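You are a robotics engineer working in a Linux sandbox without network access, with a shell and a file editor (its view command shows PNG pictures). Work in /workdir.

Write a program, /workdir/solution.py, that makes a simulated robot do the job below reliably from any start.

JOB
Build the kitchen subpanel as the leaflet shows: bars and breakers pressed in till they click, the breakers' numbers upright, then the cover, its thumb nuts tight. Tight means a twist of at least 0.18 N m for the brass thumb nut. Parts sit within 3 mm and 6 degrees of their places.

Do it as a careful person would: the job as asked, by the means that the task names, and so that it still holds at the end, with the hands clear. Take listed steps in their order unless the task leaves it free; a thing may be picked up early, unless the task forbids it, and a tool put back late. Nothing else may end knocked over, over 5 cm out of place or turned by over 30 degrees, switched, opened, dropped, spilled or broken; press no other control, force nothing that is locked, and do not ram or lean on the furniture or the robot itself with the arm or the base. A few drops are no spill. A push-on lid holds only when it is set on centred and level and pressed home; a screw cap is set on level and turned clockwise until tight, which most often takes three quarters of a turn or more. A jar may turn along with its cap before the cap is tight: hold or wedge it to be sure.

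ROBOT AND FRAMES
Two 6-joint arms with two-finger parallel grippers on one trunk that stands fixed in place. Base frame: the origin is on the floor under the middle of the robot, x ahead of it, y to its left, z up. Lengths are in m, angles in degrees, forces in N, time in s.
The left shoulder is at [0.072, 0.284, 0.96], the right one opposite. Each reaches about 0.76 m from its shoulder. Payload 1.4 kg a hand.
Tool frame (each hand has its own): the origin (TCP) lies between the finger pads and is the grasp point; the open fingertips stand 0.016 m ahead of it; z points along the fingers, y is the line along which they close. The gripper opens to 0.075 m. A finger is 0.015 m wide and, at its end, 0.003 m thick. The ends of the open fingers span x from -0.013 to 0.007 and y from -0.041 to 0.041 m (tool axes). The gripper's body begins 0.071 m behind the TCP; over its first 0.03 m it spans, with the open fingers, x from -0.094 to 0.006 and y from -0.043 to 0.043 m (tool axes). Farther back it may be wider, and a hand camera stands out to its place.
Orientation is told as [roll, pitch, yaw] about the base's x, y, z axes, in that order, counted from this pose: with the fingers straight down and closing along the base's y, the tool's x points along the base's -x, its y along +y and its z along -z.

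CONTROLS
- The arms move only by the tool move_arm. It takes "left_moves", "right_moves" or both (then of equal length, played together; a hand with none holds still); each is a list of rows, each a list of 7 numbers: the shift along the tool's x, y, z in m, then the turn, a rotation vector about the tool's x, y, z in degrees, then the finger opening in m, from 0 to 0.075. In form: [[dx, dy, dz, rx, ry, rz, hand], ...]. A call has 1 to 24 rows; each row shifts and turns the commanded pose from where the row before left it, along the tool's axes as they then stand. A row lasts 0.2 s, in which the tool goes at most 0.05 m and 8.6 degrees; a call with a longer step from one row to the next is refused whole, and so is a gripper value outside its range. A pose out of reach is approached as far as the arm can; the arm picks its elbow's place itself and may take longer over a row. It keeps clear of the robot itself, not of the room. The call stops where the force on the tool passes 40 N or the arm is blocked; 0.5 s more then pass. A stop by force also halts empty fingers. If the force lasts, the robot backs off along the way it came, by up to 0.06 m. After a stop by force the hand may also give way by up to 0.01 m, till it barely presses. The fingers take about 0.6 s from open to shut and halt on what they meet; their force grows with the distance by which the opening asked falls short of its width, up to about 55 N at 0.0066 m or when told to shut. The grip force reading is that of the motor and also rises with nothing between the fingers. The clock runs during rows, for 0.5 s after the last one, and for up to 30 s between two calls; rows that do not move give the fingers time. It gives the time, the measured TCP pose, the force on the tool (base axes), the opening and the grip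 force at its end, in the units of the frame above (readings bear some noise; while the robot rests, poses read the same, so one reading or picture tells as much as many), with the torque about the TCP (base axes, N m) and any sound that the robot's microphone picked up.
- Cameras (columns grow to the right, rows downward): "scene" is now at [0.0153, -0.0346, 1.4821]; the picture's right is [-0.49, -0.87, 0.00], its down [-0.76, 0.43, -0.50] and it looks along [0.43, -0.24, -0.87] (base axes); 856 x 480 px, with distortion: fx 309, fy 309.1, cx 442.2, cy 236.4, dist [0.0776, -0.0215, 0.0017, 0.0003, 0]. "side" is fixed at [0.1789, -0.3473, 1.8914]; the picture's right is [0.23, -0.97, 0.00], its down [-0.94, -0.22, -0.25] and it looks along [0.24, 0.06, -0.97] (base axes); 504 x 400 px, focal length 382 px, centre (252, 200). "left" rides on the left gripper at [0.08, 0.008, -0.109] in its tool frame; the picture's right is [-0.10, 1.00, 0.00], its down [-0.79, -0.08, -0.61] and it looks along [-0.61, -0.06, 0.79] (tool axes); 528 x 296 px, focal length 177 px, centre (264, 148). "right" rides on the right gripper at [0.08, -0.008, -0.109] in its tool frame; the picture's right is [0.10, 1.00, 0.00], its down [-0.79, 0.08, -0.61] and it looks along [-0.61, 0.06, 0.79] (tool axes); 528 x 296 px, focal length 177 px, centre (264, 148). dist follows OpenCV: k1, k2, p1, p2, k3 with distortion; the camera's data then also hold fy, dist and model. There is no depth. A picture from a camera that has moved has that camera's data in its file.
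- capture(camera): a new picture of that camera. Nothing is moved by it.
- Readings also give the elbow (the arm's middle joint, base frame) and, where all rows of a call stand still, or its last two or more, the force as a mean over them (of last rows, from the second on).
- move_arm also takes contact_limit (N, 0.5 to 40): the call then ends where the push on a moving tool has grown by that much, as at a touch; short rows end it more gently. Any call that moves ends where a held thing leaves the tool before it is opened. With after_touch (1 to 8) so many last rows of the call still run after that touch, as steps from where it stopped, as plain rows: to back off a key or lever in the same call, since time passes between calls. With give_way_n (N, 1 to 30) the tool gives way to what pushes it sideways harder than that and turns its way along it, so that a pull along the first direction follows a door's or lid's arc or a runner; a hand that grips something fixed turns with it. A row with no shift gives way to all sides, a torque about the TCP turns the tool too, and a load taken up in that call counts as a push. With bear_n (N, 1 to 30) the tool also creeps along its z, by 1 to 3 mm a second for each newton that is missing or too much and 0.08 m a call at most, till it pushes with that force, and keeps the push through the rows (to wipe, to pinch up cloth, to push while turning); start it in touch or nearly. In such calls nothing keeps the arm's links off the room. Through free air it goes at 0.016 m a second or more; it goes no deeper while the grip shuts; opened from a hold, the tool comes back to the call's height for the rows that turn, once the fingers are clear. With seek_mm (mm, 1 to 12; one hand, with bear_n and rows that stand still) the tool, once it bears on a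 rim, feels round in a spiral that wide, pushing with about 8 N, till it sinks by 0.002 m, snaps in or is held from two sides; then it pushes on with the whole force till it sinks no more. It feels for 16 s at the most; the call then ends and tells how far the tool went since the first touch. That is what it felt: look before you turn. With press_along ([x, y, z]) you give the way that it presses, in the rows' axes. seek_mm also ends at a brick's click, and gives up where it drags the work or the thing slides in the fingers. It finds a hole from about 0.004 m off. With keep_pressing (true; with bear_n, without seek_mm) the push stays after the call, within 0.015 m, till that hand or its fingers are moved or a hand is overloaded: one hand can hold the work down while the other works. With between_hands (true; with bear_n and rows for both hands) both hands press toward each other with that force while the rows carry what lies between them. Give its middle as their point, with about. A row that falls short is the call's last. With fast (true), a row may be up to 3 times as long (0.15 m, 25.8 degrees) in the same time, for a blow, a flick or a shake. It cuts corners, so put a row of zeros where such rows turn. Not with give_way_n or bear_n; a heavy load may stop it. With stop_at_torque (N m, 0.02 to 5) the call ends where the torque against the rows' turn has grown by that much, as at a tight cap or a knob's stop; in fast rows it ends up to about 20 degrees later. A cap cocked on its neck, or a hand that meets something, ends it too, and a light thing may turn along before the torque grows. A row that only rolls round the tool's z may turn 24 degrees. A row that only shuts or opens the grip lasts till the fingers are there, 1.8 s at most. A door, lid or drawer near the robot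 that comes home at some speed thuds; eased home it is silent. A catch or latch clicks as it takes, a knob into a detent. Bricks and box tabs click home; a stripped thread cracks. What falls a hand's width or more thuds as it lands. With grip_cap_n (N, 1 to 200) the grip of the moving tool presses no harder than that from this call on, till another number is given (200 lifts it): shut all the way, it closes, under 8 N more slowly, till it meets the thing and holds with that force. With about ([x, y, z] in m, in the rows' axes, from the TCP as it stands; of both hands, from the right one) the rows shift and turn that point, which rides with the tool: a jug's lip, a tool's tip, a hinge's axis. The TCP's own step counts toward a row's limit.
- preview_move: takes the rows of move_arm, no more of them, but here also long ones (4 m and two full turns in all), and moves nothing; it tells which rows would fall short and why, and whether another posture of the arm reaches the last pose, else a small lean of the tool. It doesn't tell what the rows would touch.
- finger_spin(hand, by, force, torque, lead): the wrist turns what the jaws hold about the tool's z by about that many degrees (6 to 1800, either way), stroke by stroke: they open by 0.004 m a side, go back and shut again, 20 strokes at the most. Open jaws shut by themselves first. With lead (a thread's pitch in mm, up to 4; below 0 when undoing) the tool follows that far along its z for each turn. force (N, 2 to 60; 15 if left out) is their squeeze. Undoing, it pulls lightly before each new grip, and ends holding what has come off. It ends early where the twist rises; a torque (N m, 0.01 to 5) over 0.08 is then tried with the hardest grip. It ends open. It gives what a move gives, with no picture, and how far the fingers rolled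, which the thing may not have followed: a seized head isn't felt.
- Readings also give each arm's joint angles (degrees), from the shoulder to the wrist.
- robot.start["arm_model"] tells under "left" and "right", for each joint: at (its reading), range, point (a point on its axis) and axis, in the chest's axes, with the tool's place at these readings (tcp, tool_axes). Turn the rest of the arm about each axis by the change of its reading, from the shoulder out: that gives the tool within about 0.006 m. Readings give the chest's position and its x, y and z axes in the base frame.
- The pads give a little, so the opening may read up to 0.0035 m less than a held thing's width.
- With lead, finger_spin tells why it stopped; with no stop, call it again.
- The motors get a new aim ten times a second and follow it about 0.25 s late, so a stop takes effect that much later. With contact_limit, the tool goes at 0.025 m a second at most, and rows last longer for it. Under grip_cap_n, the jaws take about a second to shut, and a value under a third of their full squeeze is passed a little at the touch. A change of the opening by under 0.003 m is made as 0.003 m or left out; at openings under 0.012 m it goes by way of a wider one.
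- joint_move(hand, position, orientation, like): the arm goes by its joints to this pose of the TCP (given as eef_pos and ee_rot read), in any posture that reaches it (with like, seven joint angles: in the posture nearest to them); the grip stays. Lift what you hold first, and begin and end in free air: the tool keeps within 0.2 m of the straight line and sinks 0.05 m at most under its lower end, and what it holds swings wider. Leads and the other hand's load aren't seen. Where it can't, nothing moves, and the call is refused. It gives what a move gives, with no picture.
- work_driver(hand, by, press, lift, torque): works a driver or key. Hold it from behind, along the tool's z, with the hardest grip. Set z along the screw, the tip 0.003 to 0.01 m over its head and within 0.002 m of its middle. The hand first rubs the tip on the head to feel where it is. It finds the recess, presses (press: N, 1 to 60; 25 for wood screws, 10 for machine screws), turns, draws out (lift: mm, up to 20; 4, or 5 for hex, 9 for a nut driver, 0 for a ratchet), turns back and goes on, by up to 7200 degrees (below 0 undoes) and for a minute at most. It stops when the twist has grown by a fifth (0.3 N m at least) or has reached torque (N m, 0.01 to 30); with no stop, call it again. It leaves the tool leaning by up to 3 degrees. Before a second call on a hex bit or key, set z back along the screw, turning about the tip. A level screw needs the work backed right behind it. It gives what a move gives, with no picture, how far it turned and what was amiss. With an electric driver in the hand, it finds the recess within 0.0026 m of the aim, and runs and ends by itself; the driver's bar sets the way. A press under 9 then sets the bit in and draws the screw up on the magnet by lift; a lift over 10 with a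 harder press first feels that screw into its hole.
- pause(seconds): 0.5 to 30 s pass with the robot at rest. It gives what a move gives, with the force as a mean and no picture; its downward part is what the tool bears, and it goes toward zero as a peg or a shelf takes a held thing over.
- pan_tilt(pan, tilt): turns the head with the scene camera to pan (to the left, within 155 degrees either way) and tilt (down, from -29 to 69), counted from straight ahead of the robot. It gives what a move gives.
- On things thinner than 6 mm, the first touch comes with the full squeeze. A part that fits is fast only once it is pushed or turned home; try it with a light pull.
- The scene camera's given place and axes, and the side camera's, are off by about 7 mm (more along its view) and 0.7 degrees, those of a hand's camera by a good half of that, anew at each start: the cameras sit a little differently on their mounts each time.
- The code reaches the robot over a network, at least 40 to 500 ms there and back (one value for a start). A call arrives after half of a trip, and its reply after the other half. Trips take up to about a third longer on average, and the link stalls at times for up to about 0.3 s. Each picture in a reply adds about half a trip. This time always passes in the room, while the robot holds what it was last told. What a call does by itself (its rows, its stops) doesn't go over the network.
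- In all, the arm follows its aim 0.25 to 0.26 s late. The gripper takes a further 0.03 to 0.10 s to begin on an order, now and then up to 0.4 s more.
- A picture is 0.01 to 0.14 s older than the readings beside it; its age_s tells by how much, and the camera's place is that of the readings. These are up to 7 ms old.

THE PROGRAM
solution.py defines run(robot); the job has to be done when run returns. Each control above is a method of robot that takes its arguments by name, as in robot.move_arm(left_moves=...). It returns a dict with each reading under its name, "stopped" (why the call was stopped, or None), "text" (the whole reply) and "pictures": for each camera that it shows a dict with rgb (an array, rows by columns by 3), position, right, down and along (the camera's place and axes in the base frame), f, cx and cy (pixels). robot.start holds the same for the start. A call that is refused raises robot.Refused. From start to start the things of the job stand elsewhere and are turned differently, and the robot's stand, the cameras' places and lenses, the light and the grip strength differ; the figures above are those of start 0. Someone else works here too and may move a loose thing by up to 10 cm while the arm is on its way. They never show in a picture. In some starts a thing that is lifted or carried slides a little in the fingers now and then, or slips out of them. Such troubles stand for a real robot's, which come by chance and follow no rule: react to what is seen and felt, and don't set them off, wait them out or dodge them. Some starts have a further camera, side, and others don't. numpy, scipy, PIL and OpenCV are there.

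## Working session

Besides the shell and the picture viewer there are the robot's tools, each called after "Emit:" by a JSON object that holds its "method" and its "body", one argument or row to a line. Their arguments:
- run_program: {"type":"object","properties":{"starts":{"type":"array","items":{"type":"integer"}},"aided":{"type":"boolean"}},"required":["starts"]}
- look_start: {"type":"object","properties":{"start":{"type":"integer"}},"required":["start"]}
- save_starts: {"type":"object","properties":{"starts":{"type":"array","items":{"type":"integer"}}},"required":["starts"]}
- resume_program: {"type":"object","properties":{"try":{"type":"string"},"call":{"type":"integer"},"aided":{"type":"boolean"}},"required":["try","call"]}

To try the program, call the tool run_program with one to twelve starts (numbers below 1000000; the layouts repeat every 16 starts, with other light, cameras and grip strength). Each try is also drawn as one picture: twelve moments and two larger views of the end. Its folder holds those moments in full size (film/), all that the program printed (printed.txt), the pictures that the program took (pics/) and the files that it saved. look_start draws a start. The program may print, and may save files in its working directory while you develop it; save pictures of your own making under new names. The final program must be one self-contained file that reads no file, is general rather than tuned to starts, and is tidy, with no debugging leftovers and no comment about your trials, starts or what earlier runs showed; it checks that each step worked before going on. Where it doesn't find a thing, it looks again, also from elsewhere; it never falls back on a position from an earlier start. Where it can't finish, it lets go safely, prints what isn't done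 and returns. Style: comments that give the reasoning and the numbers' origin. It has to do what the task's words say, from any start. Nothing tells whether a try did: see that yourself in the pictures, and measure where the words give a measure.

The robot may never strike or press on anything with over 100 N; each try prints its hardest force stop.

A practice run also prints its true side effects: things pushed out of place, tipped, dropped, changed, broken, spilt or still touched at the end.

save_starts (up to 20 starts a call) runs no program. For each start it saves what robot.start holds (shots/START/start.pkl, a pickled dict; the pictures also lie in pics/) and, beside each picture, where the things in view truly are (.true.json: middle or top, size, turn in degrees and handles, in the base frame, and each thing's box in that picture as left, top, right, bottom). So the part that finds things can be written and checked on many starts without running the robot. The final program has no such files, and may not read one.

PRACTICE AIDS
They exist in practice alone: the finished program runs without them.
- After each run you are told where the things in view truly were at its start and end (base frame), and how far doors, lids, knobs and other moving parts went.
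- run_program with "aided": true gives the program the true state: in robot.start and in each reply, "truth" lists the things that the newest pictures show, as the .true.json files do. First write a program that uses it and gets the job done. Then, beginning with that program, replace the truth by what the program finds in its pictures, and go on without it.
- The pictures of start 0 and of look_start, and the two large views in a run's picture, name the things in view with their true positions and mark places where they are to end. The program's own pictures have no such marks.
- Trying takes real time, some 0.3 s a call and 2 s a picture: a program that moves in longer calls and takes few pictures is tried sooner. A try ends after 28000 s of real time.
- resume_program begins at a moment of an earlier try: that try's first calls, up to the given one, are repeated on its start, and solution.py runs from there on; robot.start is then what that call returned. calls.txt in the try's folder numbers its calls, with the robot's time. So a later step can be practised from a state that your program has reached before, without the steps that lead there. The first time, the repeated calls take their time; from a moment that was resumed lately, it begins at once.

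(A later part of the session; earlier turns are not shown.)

```bash
cd /workdir; cat src/search.py src/devlog.py src/tap.py dev.py st.py nn.py
```

```text
from cell import *

BENCH_TOP = [block("bench", (1000 * BENCH_FRONT, 215), (-660, 600), (-1, 0))]
FAR = 9.0


def head_picture(cell, pan):
    for arm in cell.arms:
        cell.park(arm)
    cell.robot.pan_tilt(pan=float(pan), tilt=52)
    cam = Camera(cell.robot, "scene")
    for arm in cell.arms:
        joints = chain(arm.hand, arm.joints())
        links = np.concatenate([np.linspace(a[:3, 3], b[:3, 3], 5) for a, b in zip(joints, joints[1:])])
        cover_up(cam.hidden, cam, [([block("body", 60, 60, 60)], pose(p)) for p in links])
    return cam


def find_box(cell):
    """Finds the box by its copper and its edges. Its pose as the head camera gives it anchors all that follows."""
    look, rng = Look(BOX, "copper"), np.random.default_rng(0)
    for pan in (-5, -30, 20, -15, 10):
        cam = head_picture(cell, pan)
        P = cam.on_plane(np.stack(np.meshgrid(np.arange(cam.w), np.arange(cam.h)), -1), BENCH)
        cam.free = FAR * (1 - cam.hidden) * (np.abs(P[..., 0] - 0.58) < 0.33) * (np.abs(P[..., 1]) < 0.75)
        # Wherever the robot stands, the strip 0.4 to 0.64 m ahead of it is mostly bare bench.
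        weigh_colours(cam, bench_colour(cam.image[(np.abs(P[..., 0] - 0.52) < 0.12) & (np.abs(P[..., 1]) < 0.9)]))
        seeds = look.seeds([cam], [np.eye(4)], 12000, rng)
        seeds = seeds[seeds[:, 0, 0] > 0.85]
        if len(seeds):
            rough = look.climb([cam], seeds, rng)[0][0]
            root = diagonal(np.zeros((6, 0)), np.diag([0.008, 0.008, 0.004, 0.003, 0.003, 0.04]))
            fit = max((Fit(cam, [(BOX, pose(shift) @ rough)], [0], [0], root, BENCH)
                       for shift in ((0, 0, 0), (0, 0.012, 0), (0, -0.012, 0), (-0.008, 0, 0))), key=lambda f: f.share[0])
            if fit.share[0] > 0.45:
                T = fit.things[0][1]
                cell.box = pose((*T[:2, 3], BENCH), rot(2, logm(T[:3, :3])[2]))
                cam.T = cell.box @ inv(T) @ cam.T
                return cam
    return None


def head_view(cell, turn):
    """A picture from the head, turned by so many degrees from the box, with the camera's pose corrected by the box."""
    cam = head_picture(cell, np.degrees(np.arctan2(cell.box[1, 3], cell.box[0, 3])) + turn)
    shapes, things = cell.scene()
    Fit(cam, shapes, [k for k, t in enumerate(things) if t is None or t.home], [], loose(0.005, 0.5), BENCH)
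    return cam


def hand_view(cell, arm, target, eye):
    """A picture from a hand; target and eye are in the box's frame."""
    joints = cell.viewpoint(arm, apply(cell.box, target), apply(cell.box, eye))
    if joints is None:
        return []
    cell.travel(arm, joints)
    cam = arm.picture()
    cell.locate(arm, cam)
    return [cam]


def claim(cell, cam, *without):
    """Frees those pixels of a picture for the search that show bench top, or parts other than those known."""
    first = cam.bench is None
    if first:
        cam.bench = cover_up(np.zeros_like(cam.hidden), cam, [(BENCH_TOP, cell.box)]) * (1 - cam.hidden)
        cam.bench *= 1 - cover_up(np.zeros_like(cam.hidden), cam, [(FURNISHINGS + [block("steel", 103, 153, (0, RIM))], cell.box)])
    known = [([(lo - 0.002, hi + 0.002) for lo, hi, *_ in t.kind.blocks], t.T) for t in cell.things if t.T is not None and t not in without and t is not cell.held]
    cam.free, cam.explained = FAR * cam.bench * (1 - cover_up(np.zeros_like(cam.hidden), cam, known)), np.zeros_like(cam.hidden)
    if first:
        # A picture with little bench in it goes by the last one of its camera that had enough.
        if np.count_nonzero(cam.free) > 6000:
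            cell.bench_colours[cam.name] = bench_colour(cam.image[cam.free > 0])
        weigh_colours(cam, cell.bench_colours.get(cam.name, COLOURS[0, 0]))


def explain(cam, shapes, v, u):
    """For these pixels: the depth of the scene of known things, and the odds of the paint that it has there."""
    depth, paint, up, _ = cast(cam.T[:3, 3], cam.rays(np.c_[u, v]), shapes, BENCH)
    # Bench in deep shade looks like a side of it.
    return depth, np.maximum(cam.odds[v, u, 2 * paint + (up < 0.5)], np.where(paint == 0, cam.odds[v, u, 1], -1)).astype(float)


def claim_all(cell, cam, thing):
    """Frees for the search also what lies in or on the box and the known things."""
    claim(cell, cam, thing)
    shapes = [s for s, t in zip(*cell.scene()) if t is not thing]
    empty = np.zeros_like(cam.hidden)
    mask = cover_up(empty.copy(), cam, [(BENCH_TOP, cell.box)]) * (1 - cover_up(empty, cam, [(FURNISHINGS, cell.box)])) * (1 - cam.hidden)
    for v, u in np.array_split(np.array(np.nonzero(mask)), 24, 1):
        depth, odds = explain(cam, shapes, v, u)
        cam.free[v, u], cam.explained[v, u] = depth + 0.002, np.maximum(odds, 0)
    # The known things' outlines are uncertain by a pixel.
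    cam.explained = cv2.dilate(cam.explained, np.ones((2, 2)))


def detect(cell, cams, thing, near=None, within=0.15, askew=False):
    """The best-supported poses for a thing, the best first: resting on the bench, or with askew tilted and up to 8 cm higher."""
    look, rests, rng = look_of(thing.name), thing.kind.rests, np.random.default_rng(0)
    for cam in cams:
        (claim_all if askew else claim)(cell, cam, thing)
    if askew:
        tilts = Rotation.from_rotvec(rng.normal(size=(3000, 3)) * rng.uniform(0, 0.5, (3000, 1))).as_matrix()
        rests = pose(rng.uniform(0, 0.08, (3000, 1)) * (0, 0, 1), tilts) @ rng.choice(rests, 3000)
    seeds = look.seeds(cams, rests, 15000 if askew else 3000, rng)
    if near is not None:
        seeds = seeds[np.linalg.norm(apply(seeds, look.middle[None])[:, 0] - near, axis=1) < within]
    # No thing stands inside another: its core, 8 mm in from each face, has to be clear of them all.
    core = look.middle + np.maximum(thing.kind.size / 2 - 0.008, 0) * (np.indices((3, 3, 3)).reshape(3, -1).T - 1)
    seeds = seeds[clearance(apply(seeds, core), np.zeros(len(core)), cell.solids(thing)[1:]) > -0.008 * askew]
    if near is None:
        for name, middle in cell.phantoms:
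            seeds = seeds[(name != thing.name) | (np.linalg.norm(apply(seeds, look.middle[None])[:, 0] - middle, axis=1) > 0.025)]
    if not len(seeds):
        return []
    poses, scores, agreements = look.climb(cams, seeds, rng)
    for keep in (24, 6) if askew else ():
        seeds = np.concatenate([poses, seeds])
        poses, scores, agreements = look.climb(cams, seeds, rng, keep, (0, 0, 0))
    return list(poses[(agreements > (0.1 if askew else 0.2)) & (scores > 0.6 * scores[0])])


def weigh_poses(cell, arm, cam, thing, poses):
    """Draws the scene pixel by pixel with the thing at each pose.

    Returns per pose: by how much it beats the scene without the thing, per pixel of it, and the number of those pixels."""
    mask = cover_up(np.zeros_like(cam.hidden), cam, [([(thing.shape.low, thing.shape.high)], T) for T in poses]) * (1 - cam.hidden)
    step = int(mask.sum() / 4000) + 1
    v, u = np.argwhere(mask)[::step].T
    behind, without = explain(cam, [s for s, t in zip(*cell.scene(cam, arm)) if t is not thing], v, u)
    rows = []
    for T in poses:
        dist, paint, up, which = cast(cam.T[:3, 3], cam.rays(np.c_[u, v]), [(thing.shape, T)], BENCH)
        front = (which == 0) & (dist < behind)
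        rows.append((step * (cam.odds[v, u, 2 * paint + (up < 0.5)] - without)[front].sum(), step * front.sum()))
    return np.array(rows, float).T


def examine(cell, arm, cam, thing, reach=0.02):
    """Sets a thing's pose by a close picture, trying it also the other way round. Returns whether it is there."""
    claim(cell, cam, thing)
    old = thing.T
    poses = [old] + ([] if thing.sure else detect(cell, [cam], thing, thing.middle, reach)[:3])
    found = []
    for T in poses:
        for flip in (0, np.pi) if "breaker" in thing.name and not thing.sure else (0,):
            thing.T = T @ pose((0, 0, 0), rot(2, flip))
            fit = cell.refit(arm, cam, thing, tip=0 if thing.resting else 5)
            found.append((thing.T, fit.share.max()))
    gains, areas = weigh_poses(cell, arm, cam, thing, [T for T, _ in found])
    shares = np.array([share for _, share in found])
    k = (gains / (areas.max() + 1) + shares).argmax()
    note("examine", thing.name, fmt(gains / (areas + 1), 2), fmt(areas[k], 0), fmt(shares, 2), k, fmt(six(inv(old) @ found[k][0]), 0))  #dev
    show(cell, cam, [found[k][0]], thing)  #dev
    thing.sure = areas[k] > 150 and shares[k] > 0.3 and gains[k] / areas[k] + 2 * shares[k] > 1.1
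    thing.T = found[k][0] if thing.sure else old
    return thing.sure


def refit_held(cell, arm, cam):
    """Finds the held thing's pose in the fingers. Between flat pads it can slide two ways and turn about the closing axis."""
    thing, rng, tool, cell.grasp = cell.held, np.random.default_rng(0), cam.T @ inv(arm.mount), cell.anchor
    shapes, things = cell.scene(cam, arm)
    k = things.index(thing)
    claim(cell, cam)
    cam.free = FAR * (1 - cam.hidden)
    slides = pose(PAD + rng.normal(size=(3000, 3)) * (0.015, 0, 0.015), rot(1, rng.normal(size=3000) * 0.08)) @ pose(-PAD)
    slides = tool @ slides @ inv(cell.anchor)
    rough = foremost(slides, look_of(thing.name).score([cam], slides)[0], 3, 0.006)
    # Blur makes a thing look nearer or farther, so along the line of sight a picture hardly outweighs the pose at the grip.
    ray = (cam.T[:3, 3] - thing.middle) @ thing.T[:3, :3]
    priors = [(thing.T, 0.0015 * (np.eye(3) - 0.65 * np.outer(ray, ray) / (ray @ ray)), 3)] + [(T, 0.003 * np.eye(3), 4) for T in rough]
    poses, shares = [], []
    for T, slide, doubt in priors:
        grasp, shapes[k] = inv(T) @ tool, (thing.shape, T)
        turn = grasp[:3, :3] * rad([0.7, doubt, 0.7])
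        root = np.block([[slide @ grasp[:3, :3] * (1, 0.25, 1), np.cross(apply(grasp, PAD), turn.T).T], [np.zeros((3, 3)), turn]])
        fit = Fit(cam, shapes, [k], [k], diagonal(np.zeros((6, 0)), root), BENCH)
        poses.append(fit.things[k][1]), shares.append(fit.share[k])
    gains, areas = weigh_poses(cell, arm, cam, thing, poses)
    turns = np.linalg.norm(logm((inv(thing.T) @ poses)[:, :3, :3]), axis=1)
    merits = gains / (areas.max() + 1) + shares - 2 * turns ** 2 - 0.1 * (np.arange(len(poses)) > 0)
    best = merits.argmax()
    cell.last_held = (merits, np.array(shares), [inv(tool) @ T for T in poses], best)  #dev
    cell.grasp = inv(poses[best]) @ tool
    if best:
        cell.anchor = cell.grasp
    return shares[best]


def survey_views(cell):
    """Pictures of the whole bench, in sets, each from other places than the one before."""
    left, right = cell.arms
    for shift in (0, 0.06, -0.05):
        cams = [head_view(cell, -18 + 250 * shift)]
        for arm, spots in ((left, ((0.14, 0.05), (-0.17, 0))), (right, ((0.14, -0.1), (0.08, -0.33), (-0.12, -0.42), (-0.16, -0.2)))):
            for x, y in spots:
                cams += hand_view(cell, arm, (x, y + shift, 0), (x - 0.03, y + 2 * shift, 0.26))
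        yield cams


def find_missing(cell, cams):
    """Looks in the pictures for each thing whose pose isn't known. One that has strayed may also lie askew or in the box."""
    for thing in cell.things:
        if thing.T is None:
            poses = detect(cell, cams, thing)[:1]
            if thing.strayed:
                askew = detect(cell, cams, thing, askew=True)[:2]
                # With three more ways to move, a pose askew always fits a little better.
                handicaps = [1.2] * len(poses) + [1] * len(askew)
                poses += askew
                if poses:
                    gains, areas = sum(weigh_poses(cell, None, cam, thing, poses) for cam in cams)
                    note("strayed", thing.name, fmt(gains, 0), fmt(areas, 0), [fmt(six(inv(cell.box) @ T), 0) for T in poses])  #dev
                    k = (gains * handicaps).argmax()
                    poses = [poses[k]] * int(gains[k] > 0.25 * areas[k])
            thing.T, thing.sure = next(iter(poses), None), False
            for cam in cams[-1:] if thing.strayed and poses else (): show(cell, cam, poses, thing)  #dev
    return all(thing.T is not None for thing in cell.things)


def survey(cell, cams=()):
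    """Looks over the bench till all things are found."""
    cams = list(cams)
    for more in survey_views(cell):
        cams = cams[-12:] + more
        if find_missing(cell, cams):
            break


def look_again(cell, arm, thing, centre):
    """Finds a thing that is not where it was: first from above that place, then over the whole bench."""
    thing.T, thing.strayed, cams, (x, y, _) = None, True, [], apply(inv(cell.box), centre)
    for dx, dy in ((-0.03, 0), (-0.08, 0.1), (-0.08, -0.1)):
        cams += hand_view(cell, arm, (x, y, 0), (x + dx, y + dy, 0.27))
    find_missing(cell, cams)
    if thing.T is None:
        survey(cell, cams)
"""Development only: notes and marked-up pictures."""
from colours import *
import os,time,resource
class D: robot=None;n=0;f=None
def six(T): return np.r_[T[:3,3]*1e3,np.degrees(logm(T[:3,:3]))]
def fmt(v,n=1): return '['+' '.join('%.*f'%(n,x) for x in np.ravel(v))+']'
def mmd(v): return fmt(np.asarray(v)*[1e3,1e3,1e3,57.3,57.3,57.3])
def note(*a,loud=False):
    s='%d t%.0f '%(D.robot.n,D.robot.last['t']) if D.robot else ''
    s+=' '.join(map(str,a))
    if D.robot is None or loud: print(s,flush=True)
    if D.robot:
        D.f=D.f or open('notes.txt','w');D.f.write(s+'\n');D.f.flush()
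def truly(C,thing,T):
    """truth minus belief (mm), box-relative, for the nearest true thing of that kind in the last picture"""
    tr=getattr(D.robot,'truth',None) if D.robot else None
    if not tr: return ''
    bx=TRUEBOX(C);m=apply(bx@inv(C.box)@T,thing.kind.middle)
    c=[np.array(t['centre'])-m for t in tr if thing.name.split()[0] in t['name'] and 'centre' in t]
    return 'T'+fmt(min(c,key=np.linalg.norm)*1e3) if c else ''
def TRUEBOX(C): return pose((.55,0,.73)) if np.linalg.norm(C.box[:2,3]-(.55,0))<.017 else C.box
def show(cell,cam,poses=(),thing=None,arm=None):
    if D.robot is None: return
    shapes=[(BOX,cell.box)]+[(t.shape,t.T) for t in cell.things if t.T is not None and t is not thing]+[(thing.shape,T) for T in poses]
    e=Edges(cam,shapes,range(len(shapes)),BENCH)
    im=cv2.resize(cam.rgb[:240,:,::-1] if cam.name!='scene' else cam.rgb[...,::-1],None,fx=2,fy=2,interpolation=cv2.INTER_CUBIC);im=(255*(im/255.)**.7).astype('uint8')
    for u,w in zip(e.uv,e.which): cv2.circle(im,tuple(((u+.5)*16-4).round().astype(int)),5,(255,0,255) if w>=len(shapes)-len(poses) else (0,255,0),-1,cv2.LINE_AA,3)
    cv2.putText(im,str(D.robot.n),(5,im.shape[0]-8),0,.7,(0,255,255),2)
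    os.makedirs('m',exist_ok=True);cv2.imwrite('m/%d.jpg'%D.robot.n,im)
def save(C,name):
    import pickle
    r=C.robot;C.robot=None
    for a in C.arms: a.robot=None
    os.makedirs('c',exist_ok=True);pickle.dump(C,open('c/%d.cell'%r.n,'wb'));note('saved',name,'cpu %.0f rss %d'%(time.process_time(),resource.getrusage(0).ru_maxrss/1024))
    C.robot=r
    for a in C.arms: a.robot=r
def restore(robot,run,n):
    import pickle
    C=pickle.load(open('/workdir/runs/%s/c/%d.cell'%(run,n),'rb'));C.robot=robot;robot.n=n
    for a in C.arms: a.robot=robot;a.wound=np.zeros(6)
    for t in C.things: t.__dict__.setdefault('mishaps',0.);t.__dict__.setdefault('strayed',False)
    C.__dict__.setdefault('arm',C.arms[0]);C.__dict__.setdefault('origin',None)
    return C
def restof(k,T): return 'USSEEX'[int(np.argmax(k.rests[:,2,:3]@T[2,:3]))]
def desc(t,steps):
    k=t.kind;o=restof(k,t.T)+fmt(t.middle[:2]*1e3,0)
    for a,g,A,B in steps:
        lean=lambda T:np.degrees(np.arccos(-(T@k.tools[g])[2,2]))
        o+='-%s%s%.0f/%.0f-%s'%(a.hand[0],'xyz'[np.abs(k.tools[g][:3,1]).argmax()],lean(A),lean(B),restof(k,B))
    return o
"""Development only: records calls and pictures."""
import pickle,zlib,time
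import numpy as np
class Tap:
    def __init__(s,r):
        s.r=r;s.start=r.start;s.Refused=r.Refused;s.last=r.start;s.f=open('log.pk','wb');s.tag='';s.truth=None;s.n=0;s.t0=time.time();s.slim={k:v for k,v in r.start.items() if k not in('pictures','truth')}
    def note(s,**kw):
        pickle.dump(dict(kw,n=s.n),s.f);s.f.flush()
    def __getattr__(s,name):
        def call(**kw):
            r=getattr(s.r,name)(**kw);s.n+=1
            if name=='capture':
                s.truth=r.get('truth')
                s.note(call=name,cam=kw['camera'],tag=s.tag,pic=r['pictures'][kw['camera']],truth=r.get('truth'),last=s.slim)
            else:
                s.slim={k:v for k,v in r.items() if k not in('pictures','truth')};s.last=r
                s.note(call=name,tag=s.tag,kw=kw,r=s.slim)
            return r
        return call
import sys,pickle,time
sys.path.insert(0,'/workdir/src')
from parts import *
from mont import mont
np.set_printoptions(precision=4,suppress=True,linewidth=170)
def load(run): return pickle.load(open(f'/workdir/runs/{run}/log.pkl','rb'))
def camof(e,grow=7):
    c=Camera(e['pic']);h=e['cam']
    if h in('left','right'):
        hide_gripper(c,mount(h),e['last'][h+'_gripper_width']);c.hidden=cv2.dilate(c.hidden,np.ones((grow,grow)))
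    return c
def draw(c,e,s=2,crop=None,miss=None,g=.65,label=''):
    l,t,r,b=crop or (0,0,c.w,c.h)
    im=cv2.resize(c.rgb[t:b,l:r,::-1],None,fx=s,fy=s,interpolation=cv2.INTER_CUBIC);im=(255*(im/255.)**g).astype('uint8')
    for i,u in enumerate(e.uv if e is not None else []):
        col=(0,255,0) if miss is None or miss[i] else (255,0,255)
        cv2.circle(im,tuple(((u-(l,t)+.5)*s*8-4).round().astype(int)),6,col,-1,cv2.LINE_AA,3)
    cv2.putText(im,label,(5,im.shape[0]-8),0,.6,(0,255,255),2)
    return im
def good(f): return (np.abs(f.miss)<1)&(f.weight>.15)
def refine(make,G,views,fixed=(),rounds=4,step=.003,prior=2.,reach=2.5,others=None):
    """views: list of [cam,T] ; make(G)->blocks ; adjusts params and camera poses"""
    keys=[k for k in G if k not in fixed];G=dict(G)
    for it in range(rounds):
        B=make(G);S=Shape(B,step);d=[]
        for k in keys:
            B2=make({**G,k:G[k]+.01});d.append((np.array([b[0] for b in B2])-S.lo,np.array([b[1] for b in B2])-S.hi))
        H=np.eye(len(keys))/prior**2;g=np.zeros(len(keys));sh=[]
        for c,T in views:
            f=Fit(c,[(S,T)],[0],[],np.diag([.002]*3+[.01]*3),T[2,3]-.2 if others else .73,wide=False)
            if f.count<30: continue
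            e=Edges(c,[(S,T)],[0],T[2,3]-.2 if others else .73);J=e.slopes([0]);off,cl=e.peaks(reach if it<rounds-2 else 1.5)
            u=(e.P-S.lo[e.owner])/(S.hi-S.lo)[e.owner]
            Jp=np.stack([((a[e.owner]*(1-u)+b[e.owner]*u)*J[:,6:9]).sum(1)/.01 for a,b in d],1)
            w=cl/(1+(off/(1.5 if it<rounds-2 else .7))**2);Jc=J[:,:6]
            M=np.linalg.inv(Jc.T@(Jc*w[:,None])+np.eye(6)*1e2);X=Jp.T@(Jc*w[:,None])
            H+=Jp.T@(Jp*w[:,None])-X@M@X.T;g+=Jp.T@(w*off)-X@M@(Jc.T@(w*off));sh.append(f.share[0])
        dx=np.linalg.solve(H,g)
        for k,v in zip(keys,dx): G[k]=round(G[k]+float(v),2)
    print(np.mean(sh),G);print({k:round(float(s),2) for k,s in zip(keys,np.sqrt(np.diag(np.linalg.inv(H)))) if s>.15})
    return G
import glob
def runof(start,k=-1): return sorted(glob.glob(f'/workdir/runs/*_start{start}'))[k]
def tape(run):
    out=[];f=open((run if run[0]=='/' else sorted(glob.glob(f'/workdir/runs/{run}*'))[0])+'/log.pk','rb')
    while True:
        try: out.append(pickle.load(f))
        except Exception: return out
class Replay:
    def __init__(s,e): s.e=e
    def capture(s,camera): return dict(pictures={camera:s.e['pic']})
def relook(run,cellno,n,T=None):
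    """cell, arm and located camera for picture n of a run"""
    import work
    C=pickle.load(open(sorted(glob.glob(f'/workdir/runs/{run}*'))[0]+f'/c/{cellno}.cell','rb'))
    e=[e for e in (T or tape(run)) if e['call']=='capture' and e['n']==n][0];arm=C.arms[e['cam']=='right']
    arm.robot=Replay(e);arm.take(e['last']);arm.fix=np.eye(4);cam=arm.picture();C.locate(arm,cam,.005,1)
    return C,arm,cam
import re,glob,sys,numpy as np,collections
# held-pose errors by kind: st.py RUNPREFIX
R=collections.defaultdict(list);bad=[]
for run in sorted(glob.glob('runs/%s*'%sys.argv[1])):
    name='';first=True
    for l in open(run+'/notes.txt'):
        w=l.split()
        if len(w)>3 and w[2]=='plan': name=w[3];g=re.findall(r'-([lr][xyz]\d+/\d+)',l)[0];seen=False
        if len(w)>3 and w[2]=='watch' and ' T[' in l:
            v=[np.array(x.split(),float) for x in re.findall(r'\[([^\]]*)\]',l)];e=np.linalg.norm(v[-1]);R[name].append((e,'slid' in l))
            if e>6 and not seen and float(w[w.index('held')+1])>0: seen=True;bad.append('%s:%s %s %s h%s%s %.0f'%(run[-2:],w[0],name[:3],g,w[w.index('held')+1][1:],'s'*('slid' in l),e))
for k,v in R.items():
    v=np.array(v);print(k,len(v),'slid',int(v[:,1].sum()),'err pct50/90/97',np.percentile(v[:,0],[50,90,97]).round(1))
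print(len(bad),'; '.join(bad[:int(sys.argv[2])]))
import sys,re,glob
# nn.py run a b [regex to drop]
run=sorted(glob.glob('runs/%s*'%sys.argv[1]))[0];a,b=int(sys.argv[2]),int(sys.argv[3]);drop=sys.argv[4] if len(sys.argv)>4 else 'saved|examine|close|align'
L=[l.rstrip() for l in open(run+'/notes.txt')]
for i,l in enumerate(L):
    w=l.split()
    if not w or not w[0].isdigit() or not a<=int(w[0])<=b or re.search(drop,l): continue
    if w[2]=='press' and i+1<len(L) and ' press ' in L[i+1]: continue
    l=re.sub(r'the arm stopped: stopped in row \d+|; the commanded pose.*| breaker|the arm was | on something outside','',l)
    print(re.sub(r' t\d+','',l,count=1)[:150])
```

```bash
cd /workdir; cat src/colours.py; cat mm.py tr.py mkheld.py theld.py; ls runs | tail -30; du -sh runs; df -h . | tail -1; nproc; free -m
```

```text
from grips import *


def tints(rgb):
    """Brightness and two tints, as logarithms; the offset keeps the grain of dark pixels down."""
    return np.log(np.asarray(rgb, np.float32) + 6) @ np.array([[1 / 3, 1, 0], [1 / 3, -1, 1], [1 / 3, 0, -1]], np.float32)


def bench_colour(pixels):
    """The bench's colour among pixels of it and of parts: in any light it is the warmest that covers much."""
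    if len(pixels) < 300:
        return COLOURS[0, 0]
    warmth = tints(pixels) @ (0, 1, 1)
    return np.median(pixels[np.abs(warmth - np.percentile(warmth, 75, method="lower")) < 0.13], 0)


def likeness(seen, colour, brightness, grain, fading):
    """How likely these tints are for a colour. Shade and glare change brightness and a tint's strength, but hardly which it is."""
    mean = tints(colour)
    tint = mean * (0, 1, 1)
    spread = np.diag([brightness] + [grain + 0.05 * np.linalg.norm(tint)] * 2) ** 2 + fading ** 2 * np.outer(tint, tint)
    z = (seen - mean) @ np.linalg.cholesky(np.linalg.inv(spread)).astype(np.float32)
    q = 1 / (1 + np.einsum("...k,...k", z, z) / 5)
    return (q * q) * (q * q) / np.float32(np.linalg.det(spread) ** 0.5)


def weigh_colours(cam, bench):
    """Gives the camera its odds: per pixel, for each paint on top and on a side, from -1 (surely not) to 1 (just so)."""
    picture = tints(cv2.GaussianBlur(cam.image, (0, 0), 0.6)) - tints(bench) + tints(COLOURS[0, 0])
    cam.odds = np.zeros((cam.h, cam.w, 2 * len(PAINTS)), np.float16)
    for seen, odds in zip(np.array_split(picture, 8), np.array_split(cam.odds, 8)):
        likes = np.stack([likeness(seen, *args) for top, side in COLOURS for args in ((top, 0.25, 0.025, 0.2), (side, 0.35, 0.05, 0.25))], -1)
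        likes[..., 0] = likeness(seen, COLOURS[0, 0], 0.3, 0.015, 0.08)
        # Brass that mirrors a lamp is too bright for the camera, and pales.
        likes[..., 2 * PAINTS.index("brass")] += likeness(seen, (260, 255, 175), 0.2, 0.05, 0.4)
        # A nut's polished top is as often dark as its side is bright.
        likes[..., -2:] = 0.75 * likes[..., 2 * PAINTS.index("brass"):][..., :2].sum(2, keepdims=True)
        usual = 0.4 * likes[..., :1] + 0.6 * likes.mean(2, keepdims=True)
        odds[:] = (likes - usual) / (likes + usual)


def cover_up(mask, cam, solids):
    """Marks the pixels that the solids, given as (blocks, pose), cover."""
    corners = np.indices((2, 2, 2)).reshape(3, -1).T
    for blocks, T in solids:
        for lo, hi, *_ in blocks:
            # Long blocks go in pieces, since the lens bends their outline and a part of them may lie behind the camera.
            cuts = ((hi - lo) / 0.16).astype(int) + 1
            cells = np.indices(cuts).reshape(3, -1).T[:, None] + corners
            Q = apply(inv(cam.T) @ T, lo + cells * (hi - lo) / cuts)
            for uv in cam.pixels(Q[Q[..., 2].max(1) > 0.02]).clip(-8000, 8000):
                cv2.fillConvexPoly(mask, cv2.convexHull((uv * 4).astype(np.int32)), 1, shift=2)
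    return mask


def foremost(poses, scores, count, apart):
    """The poses with the highest scores, leaving out those nearer than apart (m) and 30 degrees to a better one."""
    best, scores = [], scores.copy()
    while len(best) < count and np.isfinite(scores.max()):
        best.append(poses[scores.argmax()])
        scores[(np.abs(poses - best[-1])[:, :3] < (0.5, 0.5, 0.5, apart)).all((1, 2))] = -np.inf
    return np.array(best)


class Look:
    """What a shape looks like from each of 218 directions: points spread evenly over its outline, with their paints.

    The first MARKS of them lie on its telltale paint."""
    MARKS, POINTS = 32, 112

    def __init__(self, shape, paint):
        self.shape, self.paint = shape, PAINTS.index(paint)
        self.middle, self.radius = (shape.low + shape.high) / 2, np.linalg.norm(shape.high - shape.low) / 2
        self.points, self.paints = np.zeros((343, self.POINTS, 3), np.float32), np.zeros((343, self.POINTS), int)
        self.areas, self.normals = np.zeros((343, self.POINTS), np.float32), np.zeros_like(self.points)
        n = np.arange(2500)
        spiral = self.radius * np.sqrt(n / len(n))[:, None] * np.c_[np.cos(2.39996 * n), np.sin(2.39996 * n)]
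        for k, cell in enumerate(np.indices((7, 7, 7)).reshape(3, -1).T - 3):
            if np.abs(cell).max() == 3:
                eye = self.middle + cell / np.linalg.norm(cell)
                rays = self.middle + spiral @ scipy.linalg.null_space(cell[None]).T - eye
                dist, paints, normals = shape.cast(eye, rays)
                for marks, span in ((True, slice(self.MARKS)), (False, slice(self.MARKS, None))):
                    hits = np.nonzero(np.isfinite(dist) & ((paints == self.paint) == marks))[0]
                    if len(hits):
                        some = hits[np.linspace(0, len(hits) - 1, len(self.paints[k, span])).astype(int)]
                        self.points[k, span], self.paints[k, span] = eye + rays[some] * dist[some, None], paints[some]
                        self.normals[k, span] = normals[some]
                        self.areas[k, span] = np.pi * self.radius ** 2 * len(hits) / len(n) / len(some)

    def direction(self, eyes):
        v = eyes - self.middle
        return ((3 * v / np.abs(v).max(-1, keepdims=True)).round().astype(int) + 3) @ (49, 7, 1)

    def score(self, cams, poses):
        """Per pose: how much of the pictures bears it out, less what speaks against it, and how much of it is in view."""
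        scores, shown = np.zeros(len(poses)), np.zeros(len(poses))
        for cam in cams:
            T = (inv(cam.T) @ poses).astype(np.float32)
            mid = apply(T, self.middle[None])[:, 0]
            near = np.nonzero((mid[:, 2] > 0.03) & (np.abs(cam.pixels(mid) - cam.c) < cam.c + 20).all(1))[0]
            k = self.direction(inv(T[near])[:, :3, 3])
            Q = apply(T[near], self.points[k])
            u, v = np.moveaxis((cam.pixels(Q) + 0.5).astype(np.int32), -1, 0)
            inside = (u >= 0) & (u < cam.w) & (v >= 0) & (v < cam.h)
            u, v = u * inside, v * inside
            # Near pictures count for more than far ones, and the telltale paint for three times its area.
            weights = self.areas[k] * inside * (Q[..., 2] < cam.free[v, u]) * (cam.f[0] / np.linalg.norm(mid[near], axis=1))[:, None]
            weights[:, :self.MARKS] *= 3
            side = (self.normals[k] @ poses[near, 2, :3, None].astype(np.float32))[..., 0] < 0.5
            scores[near] += (weights * (cam.odds[v, u, 2 * self.paints[k] + side] - cam.explained[v, u])).sum(1)
            shown[near] += weights.sum(1)
        return scores, shown

    def seeds(self, cams, rests, count, rng):
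        """Resting poses that put a point of the telltale paint on a pixel that looks like it."""
        masks = [cv2.morphologyEx(((cam.odds[..., 2 * self.paint] - cam.explained > 0.4) & (cam.free > 0)).astype(np.uint8),
                                  cv2.MORPH_OPEN, np.ones((2, 2))) for cam in cams]
        shares, found = np.sqrt([mask.sum() for mask in masks]), [np.zeros((0, 4, 4))]
        for cam, mask, share in zip(cams, masks, shares):
            if share:
                n = int(count * share / shares.sum()) + 1
                uv = rng.choice(np.argwhere(mask)[:, ::-1], n)
                T = pose((0, 0, BENCH), rot(2, rng.uniform(-np.pi, np.pi, n))) @ rng.choice(rests, n)
                k = self.direction(self.middle - (cam.rays(uv)[:, None] @ T[:, :3, :3])[:, 0])
                P = apply(T, self.points[k, rng.integers(self.MARKS, size=n)][:, None])[:, 0]
                found.append(pose(cam.on_plane(uv, P[:, 2]) - P) @ T)
        return np.concatenate(found)

    def climb(self, cams, poses, rng, keep=6, normal=(0, 0, 1)):
        """Takes the best few poses that are well apart to the nearest summits, within the plane of this normal (zero: freely).

        Returns poses, scores and agreements."""
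        along = np.outer(normal, normal)
        freedom = scipy.linalg.block_diag(np.eye(3) - along, 1.5 / self.radius * (along if along.any() else np.eye(3)))
        best = foremost(poses, self.score(cams, poses)[0], keep, self.radius / 2)
        for step in self.radius * np.array([0.16, 0.12, 0.08, 0.05, 0.03, 0.015]):
            moves = rng.normal(size=(len(best), 40, 6)) * step * (np.arange(40) > 0)[:, None] @ freedom
            mid, turns = apply(best, self.middle[None]), Rotation.from_rotvec(moves[..., 3:].reshape(-1, 3)).as_matrix()
            tried = pose(mid + moves[..., :3], turns.reshape(-1, 40, 3, 3)) @ pose(-mid) @ best[:, None]
            scores = self.score(cams, tried.reshape(-1, 4, 4))[0].reshape(len(best), -1)
            best = tried[np.arange(len(best)), scores.argmax(1)]
        scores, shown = self.score(cams, best)
        order = np.argsort(-scores)
        return best[order], scores[order], (scores / (shown + 1e-9))[order]


TELLTALE = {"cover": "yellow", "green breaker": "green", "red breaker": "red", "blue breaker": "blue", "white breaker": "white",
            "ground bar": "brass", "neutral bar": "tin", "thumb nut": "nut"}


@functools.cache
def look_of(name):
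    return Look(KINDS[name].shape, TELLTALE[name])
import sys,cv2,glob
from mont import mont
# mm.py run cols scale n...
run=sorted(glob.glob('runs/%s*'%sys.argv[1]))[0];s=float(sys.argv[3])
ims=[cv2.resize(cv2.imread('%s/m/%s.jpg'%(run,n)),None,fx=s,fy=s,interpolation=cv2.INTER_AREA) for n in sys.argv[4:]]
cv2.imwrite('v/a.png',mont(ims,int(sys.argv[2])))
import sys;sys.path[:0]=['/workdir/src','/workdir']
import dev
from devlog import *
def trace(run):
    cmd={};out=[]
    for e in dev.tape(run):
        if e['call']!='move_arm': continue
        r=e['r'];h='left' if 'left_moves' in e['kw'] else 'right';M=np.array(e['kw'][h+'_moves']);T=tool_pose(r,h)
        if h not in cmd or r['stopped']: cmd[h]=T
        else:
            for m in M: cmd[h]=cmd[h]@pose(m[:3],expm(rad(m[3:6])))
        out.append((e['n'],h,len(M),inverse(h,cmd[h])[0],inverse(h,T)[0],cmd[h],T,r))
    return out
if __name__=='__main__':
    last={}
    for n,h,k,c,q,C,T,r in trace(sys.argv[1]):
        if int(sys.argv[2])<=n<=int(sys.argv[3]) and h in last:
            print(n,h[0],k,'dcmd',fmt(np.degrees(c-last[h][0]),2),'dq',fmt(np.degrees(q-last[h][1]),2),'lag',fmt(np.degrees(c-q),2),'dp',fmt((T-last[h][2])[:3,3]*1e3),'q',fmt(np.degrees(q),0) if k>6 else '')
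        last[h]=(c,q,T)
def jac(h,q):
    F=chain(h,q);p=F[-1][:3,3];ax=[F[k][:3,a] for k,a in enumerate((2,1,1,1,0,2))]
    return np.array([np.r_[np.cross(a,p-F[k][:3,3]),a] for k,a in enumerate(ax)]).T
def taus(R): return np.array([jac(r[1],r[4]).T@np.r_[r[7][r[1]+'_ft_force'],r[7][r[1]+'_torque']] for r in R])
import sys,os,re,pickle,glob
os.environ['OPENBLAS_NUM_THREADS']='1'
sys.path[:0]=['/workdir/src_v1']
from work import *
def tape(run):
    out=[];f=open(run+'/log.pk','rb')
    while True:
        try: out.append(pickle.load(f))
        except Exception: return out
out=[]
for run in sorted(glob.glob('runs/023_*')):
    T={e['n']:e for e in tape(run) if e['call']=='capture'};L=[l.split() for l in open(run+'/notes.txt') if l[0].isdigit()]
    cnt=0
    for i,w in enumerate(L):
        if w[2]!='plan': continue
        n=int(w[0]);name=' '.join(w[3:5]);pics=[]
        for v in L[i+1:]:
            if v[2]=='plan': break
            if v[2]=='align': pics.append(int(v[0]))
        if not pics: continue
        cnt+=1
        if cnt>28: break
        C=pickle.load(open(f'{run}/c/{n}.cell','rb'))
        k=sum(t.home for t in C.things)
        best=None
        for nm,S in LEAFLET:
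            if nm!=name: continue
            goals,fees=goals_for(name,C.box@S)
            if any(t.home and np.linalg.norm((t.T-C.box@S)[:3,3])<.005 for t in C.things): continue
            for t in C.things:
                if t.name==name and not t.home and t.T is not None and fmt(t.middle[:2]*1e3,0) in ' '.join(w):
                    cost,steps=plan(C,t,goals,fees)
                    if steps and desc(t,steps) in ' '.join(w): best=(C.things.index(t),steps)
            if best: break
        if not best: continue
        j,steps=best
        out.append(dict(run=run,n=n,j=j,G=C.things[j].kind.tools[steps[0][1]],pics=[T[p] for p in pics[:2]]))
    print(run,len(out),flush=True);del T
pickle.dump(out,open('data/held.pk','wb'))
import sys,os,pickle,time
os.environ['OPENBLAS_NUM_THREADS']='1'
sys.path[:0]=['/workdir/src','/workdir']
from work import *
import dev
from mont import mont
ims=[];t0=time.time()
for d in pickle.load(open('data/held.pk','rb')):
    C=pickle.load(open(f"{d['run']}/c/{d['n']}.cell",'rb'));e=d['pics'][0];arm=C.arms[e['cam']=='right']
    arm.robot=dev.Replay(e);arm.take(e['last']);arm.fix=np.eye(4);cam=arm.picture();C.held=t=C.things[d['j']];C.anchor=C.grasp=d['G']
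    refit_held(C,arm,cam);m,sh,P,b=C.last_held
    k=1+m[1:].argmax()
    def mv(P): return np.r_[apply(P@d['G'],PAD)*1e3-PAD*1e3,np.degrees(logm((P@d['G'])[:3,:3]))][[0,2,4]]
    if m[k]>m[0]-.06: print(d['run'][14:],e['n'],t.name[:5],fmt(m[[0,k]],2),fmt(sh[[0,k]],2),fmt(mv(P[0])),fmt(mv(P[k])),'SLID'*bool(b))
    if b:
        C.scene(cam,arm);E=Edges(cam,[(t.shape,t.T)],[0],BENCH);ims.append(dev.draw(cam,E,1,(130,0,400,230),label=str(e['n'])))
print(time.time()-t0)
if ims: cv2.imwrite('v/a.png',mont(ims,6))
020_start1
021_start1
022_start1
023_start12
023_start2
023_start5
024_start12
025_start12
026_start12
027_start12
028_start12
029_start1
029_start14
030_start1
031_start1
032_start1
033_start1
034_start1
035_start1
036_start1
037_start1
038_start16
038_start17
038_start18
038_start19
038_start20
038_start21
038_start22
038_start23
039_start18
4.9G	runs
/dev/vda        252G  7.2G   74G   9% /
2
               total        used        free      shared  buff/cache   available
Mem:            3984         373        3132          13         729        3611
Swap:              0           0           0
```

```bash
cd /workdir; for r in runs/038_*; do echo $r $(grep saved $r/notes.txt | tail -1) pics $(ls $r/m | wc -l) real $(( $(stat -c %Y $r/notes.txt) - $(stat -c %Y $r/c/$(ls $r/c | sort -n | head -1)) )); done; ls runs/038_start16; cat runs/038_start16/calls.txt | head -5; python nn.py 038_start16 0 330 | cut -c1-140
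```

```text
runs/038_start16 1169 t2692 saved end cpu 914 rss 406 pics 147 real 3708
runs/038_start17 3072 t4310 saved end cpu 588 rss 621 pics 520 real 6547
runs/038_start18 2603 t3634 saved end cpu 468 rss 631 pics 364 real 5086
runs/038_start19 1739 t2802 saved end cpu 445 rss 549 pics 217 real 3609
runs/038_start20 901 t1334 saved end cpu 194 rss 484 pics 118 real 1733
runs/038_start21 2497 t3433 saved end cpu 447 rss 437 pics 357 real 4726
runs/038_start22 1751 t3216 saved end cpu 469 rss 627 pics 222 real 4155
runs/038_start23 1762 t3384 saved end cpu 672 rss 614 pics 193 real 4284
c
calls.txt
film
film.png
log.pk
m
notes.txt
pics
printed.txt
solution.py
1 6.7 s move_arm
2 9.5 s move_arm
3 10.9 s pan_tilt
4 11.2 s capture
5 17.8 s move_arm
42 missing []
42 next thumb nut inf inf
42 next ground bar 6.5 0.1
42 plan ground bar S[354 -108]-lz20/70-E-rx60/34-U
51 gripped [1.1 1.0 -0.2 -0.0 0.2 0.2] w 23.4 of 23.0, open 43 [0 0 20]
52 carry to 0 0.0
55 watch [2.9 -6.0 25.1 -2.5 0.5 -0.4] held 0.72 [1.6 0.0 0.8 0.1 -0.2 -0.3]  598 0.52 T[1.5 -1.1 0.4]
59 down [0.5 -0.7 -0.4 0.2 0.1 -0.3] [0.2 -0.8 -0.9 0.2 0.1 -0.3] [0.6 -0.8 0.1 0.0 -0.2 -0.2]
61 next thumb nut inf inf
61 next ground bar 4.0 0.0
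61 plan ground bar E[375 -199]-rx60/34-U
71 gripped [-0.0 0.3 0.4 -0.0 0.3 0.5] w 13.4 of 14.0, open 34 [-0 -13 38]
72 carry to 8 1.9
75 watch [1.8 -2.8 15.2 0.3 0.6 -1.3] held 0.65 [0.3 -0.2 0.2 0.0 0.2 -0.5]  1576 0.61 T[4.5 -3.6 -0.2]
80 watch [1.7 -0.7 -1.0 -1.5 0.6 -0.2] held 0.55 [0.2 -0.3 0.2 0.1 0.2 -0.5]  1510 0.60 T[4.5 -3.3 -0.0]
85 watch [-1.7 0.3 -1.9 -1.5 1.1 0.5] held 0.62 [0.2 -0.2 0.2 0.1 0.2 -0.5]  1489 0.61 T[3.8 -3.3 -0.1]
90 watch [-0.3 2.4 -2.6 -1.0 0.7 1.0] held 0.66 [1.0 0.4 -1.7 0.1 0.8 0.3] slid 1496 0.60 T[3.5 -5.2 0.6]
96 down [3.7 2.7 1.0 -0.9 -0.2 0.8] [3.1 2.9 0.4 -0.8 0.3 0.9] [4.1 3.0 1.2 -0.8 0.2 0.8]
97 watch [4.2 2.7 1.9 -0.6 0.2 0.8] held 0.75 [0.0 -0.0 -0.0 0.1 0.2 0.0]  1435 0.61 T[4.2 -5.1 1.1]
99 watch [-0.9 0.1 -2.6 0.0 0.1 -0.1] held 0.67 [0.1 0.0 0.0 0.0 0.1 0.1]  1508 0.59 T[3.1 -4.7 0.7]
105 down [2.0 0.9 3.1 0.5 -0.6 0.0] [1.1 1.6 2.7 0.7 -0.1 -0.1] [2.5 1.8 3.9 1.0 -0.6 -0.1]
106 watch [2.6 2.0 3.5 1.0 -0.6 -0.4] held 0.73 [0.0 -0.2 0.0 -0.1 0.1 -0.1]  1472 0.60 T[4.0 -5.2 0.6]
112 watch [1.2 0.7 6.6 -0.8 -0.2 -0.7] held 0.70 [0.1 -0.2 0.1 -0.0 0.1 -0.2]  1593 0.61 T[4.2 -5.6 0.4]
115 watch [0.4 -0.1 0.6 -1.1 -0.8 0.0] held 0.65 [0.0 -0.0 0.0 0.0 0.2 -0.0]  1533 0.59 T[4.0 -4.8 0.5]
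120 down [1.7 1.0 2.8 -1.0 -0.9 0.2] [1.1 1.0 2.1 -1.0 -0.6 0.0] [1.6 2.0 2.6 -0.8 -0.5 0.0]
121 watch [2.1 2.3 3.5 -0.9 -0.6 0.0] held 0.61 [0.1 0.0 0.0 -0.0 0.1 -0.0]  1460 0.58 T[3.5 -4.9 0.5]
123 fingertip cost 5.9
126 seated [2.2 0.1 1.6 0.5 -3.5 0.9] 0.84 right lean 28 T[2.5 -3.4 -0.0]
138 press 22.7 [0.00 0.00 -1.00] [-6.4 -0.6 -6.8] [0.3 -0.4 23.4] snap [-0.0 9.7 4.7 7.9 0.3 -0.0]
140 next thumb nut inf inf
140 next neutral bar 3.9 0.8
140 plan neutral bar U[419 -205]-ry40/40-U-rx0/0-U
149 gripped [-1.0 -0.7 0.7 0.0 -0.0 0.1] w 69.1 of 70.0, open 75 [-15 -1 18]
150 carry to 0 0.0
152 watch [22.4 -4.7 81.3 -0.1 -7.4 -0.1] held 0.93 [38.8 0.0 30.1 0.2 2.8 -0.2] slid 497 0.57 T[-1.6 -2.6 -49.7]
152 SETBACK neutral bar the grasp doesn't suit the place
154 SETBACK neutral bar the grasp doesn't suit the place
156 SETBACK neutral bar the grasp doesn't suit the place
158 SETBACK neutral bar the grasp doesn't suit the place
160 SETBACK neutral bar the grasp doesn't suit the place
162 SETBACK neutral bar the grasp doesn't suit the place
164 SETBACK neutral bar the grasp doesn't suit the place
166 SETBACK neutral bar the grasp doesn't suit the place
168 SETBACK neutral bar the grasp doesn't suit the place
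170 SETBACK neutral bar the grasp doesn't suit the place
172 SETBACK neutral bar the grasp doesn't suit the place
174 SETBACK neutral bar the grasp doesn't suit the place
176 SETBACK neutral bar the grasp doesn't suit the place
178 SETBACK neutral bar the grasp doesn't suit the place
180 SETBACK neutral bar the grasp doesn't suit the place
182 SETBACK neutral bar the grasp doesn't suit the place
184 SETBACK neutral bar the grasp doesn't suit the place
186 SETBACK neutral bar the grasp doesn't suit the place
188 SETBACK neutral bar the grasp doesn't suit the place
190 SETBACK neutral bar the grasp doesn't suit the place
192 SETBACK neutral bar the grasp doesn't suit the place
194 SETBACK neutral bar the grasp doesn't suit the place
196 SETBACK neutral bar the grasp doesn't suit the place
198 SETBACK neutral bar the grasp doesn't suit the place
200 SETBACK neutral bar the grasp doesn't suit the place
202 SETBACK neutral bar the grasp doesn't suit the place
204 SETBACK neutral bar the grasp doesn't suit the place
206 SETBACK neutral bar the grasp doesn't suit the place
208 SETBACK neutral bar the grasp doesn't suit the place
210 SETBACK neutral bar the grasp doesn't suit the place
210 1 neutral bar FAILED
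215 next thumb nut inf inf
215 next neutral bar 1.5 0.0
215 plan neutral bar U[420 -333]-rx7/0-U
224 next thumb nut inf inf
224 next neutral bar 4.0 0.9
224 plan neutral bar U[446 -367]-ry21/50-U-rx0/0-U
233 next thumb nut inf inf
233 next neutral bar 3.2 0.0
233 plan neutral bar U[482 -398]-rx53/50-U-rx0/0-U
242 next thumb nut inf inf
242 next neutral bar 1.7 0.0
242 plan neutral bar U[492 -358]-rx44/30-U
251 next thumb nut inf inf
251 next neutral bar 2.1 0.0
251 plan neutral bar U[507 -323]-rx51/40-U
260 next thumb nut inf inf
260 next neutral bar 2.3 0.0
260 plan neutral bar U[512 -276]-rx51/40-U
269 next thumb nut inf inf
269 next neutral bar 2.2 0.0
269 plan neutral bar U[495 -216]-rx53/40-U
278 next thumb nut inf inf
278 next neutral bar 3.2 0.0
278 plan neutral bar U[486 -164]-lx54/40-U-rx0/0-U
288 next thumb nut inf inf
288 next neutral bar 3.9 0.1
288 plan neutral bar S[330 -147]-ry38/40-U-rx0/0-U
293 replan [76.4 -0.2 37.0 4.5 76.9 -3.0] inf
293 next thumb nut inf inf
293 next neutral bar 1.5 0.0
293 plan neutral bar U[321 -155]-rx9/0-U
302 next thumb nut inf inf
302 next neutral bar 3.9 0.8
302 plan neutral bar U[358 -267]-ry19/40-U-rx0/0-U
311 next thumb nut inf inf
311 next neutral bar 3.9 0.1
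311 plan neutral bar S[427 -383]-ry22/50-U-rx0/0-U
320 next thumb nut inf inf
320 next neutral bar 2.1 0.0
320 plan neutral bar U[461 -429]-rx45/40-U
329 next thumb nut inf inf
329 next neutral bar 1.6 0.0
329 plan neutral bar U[478 -395]-rx43/30-U
```

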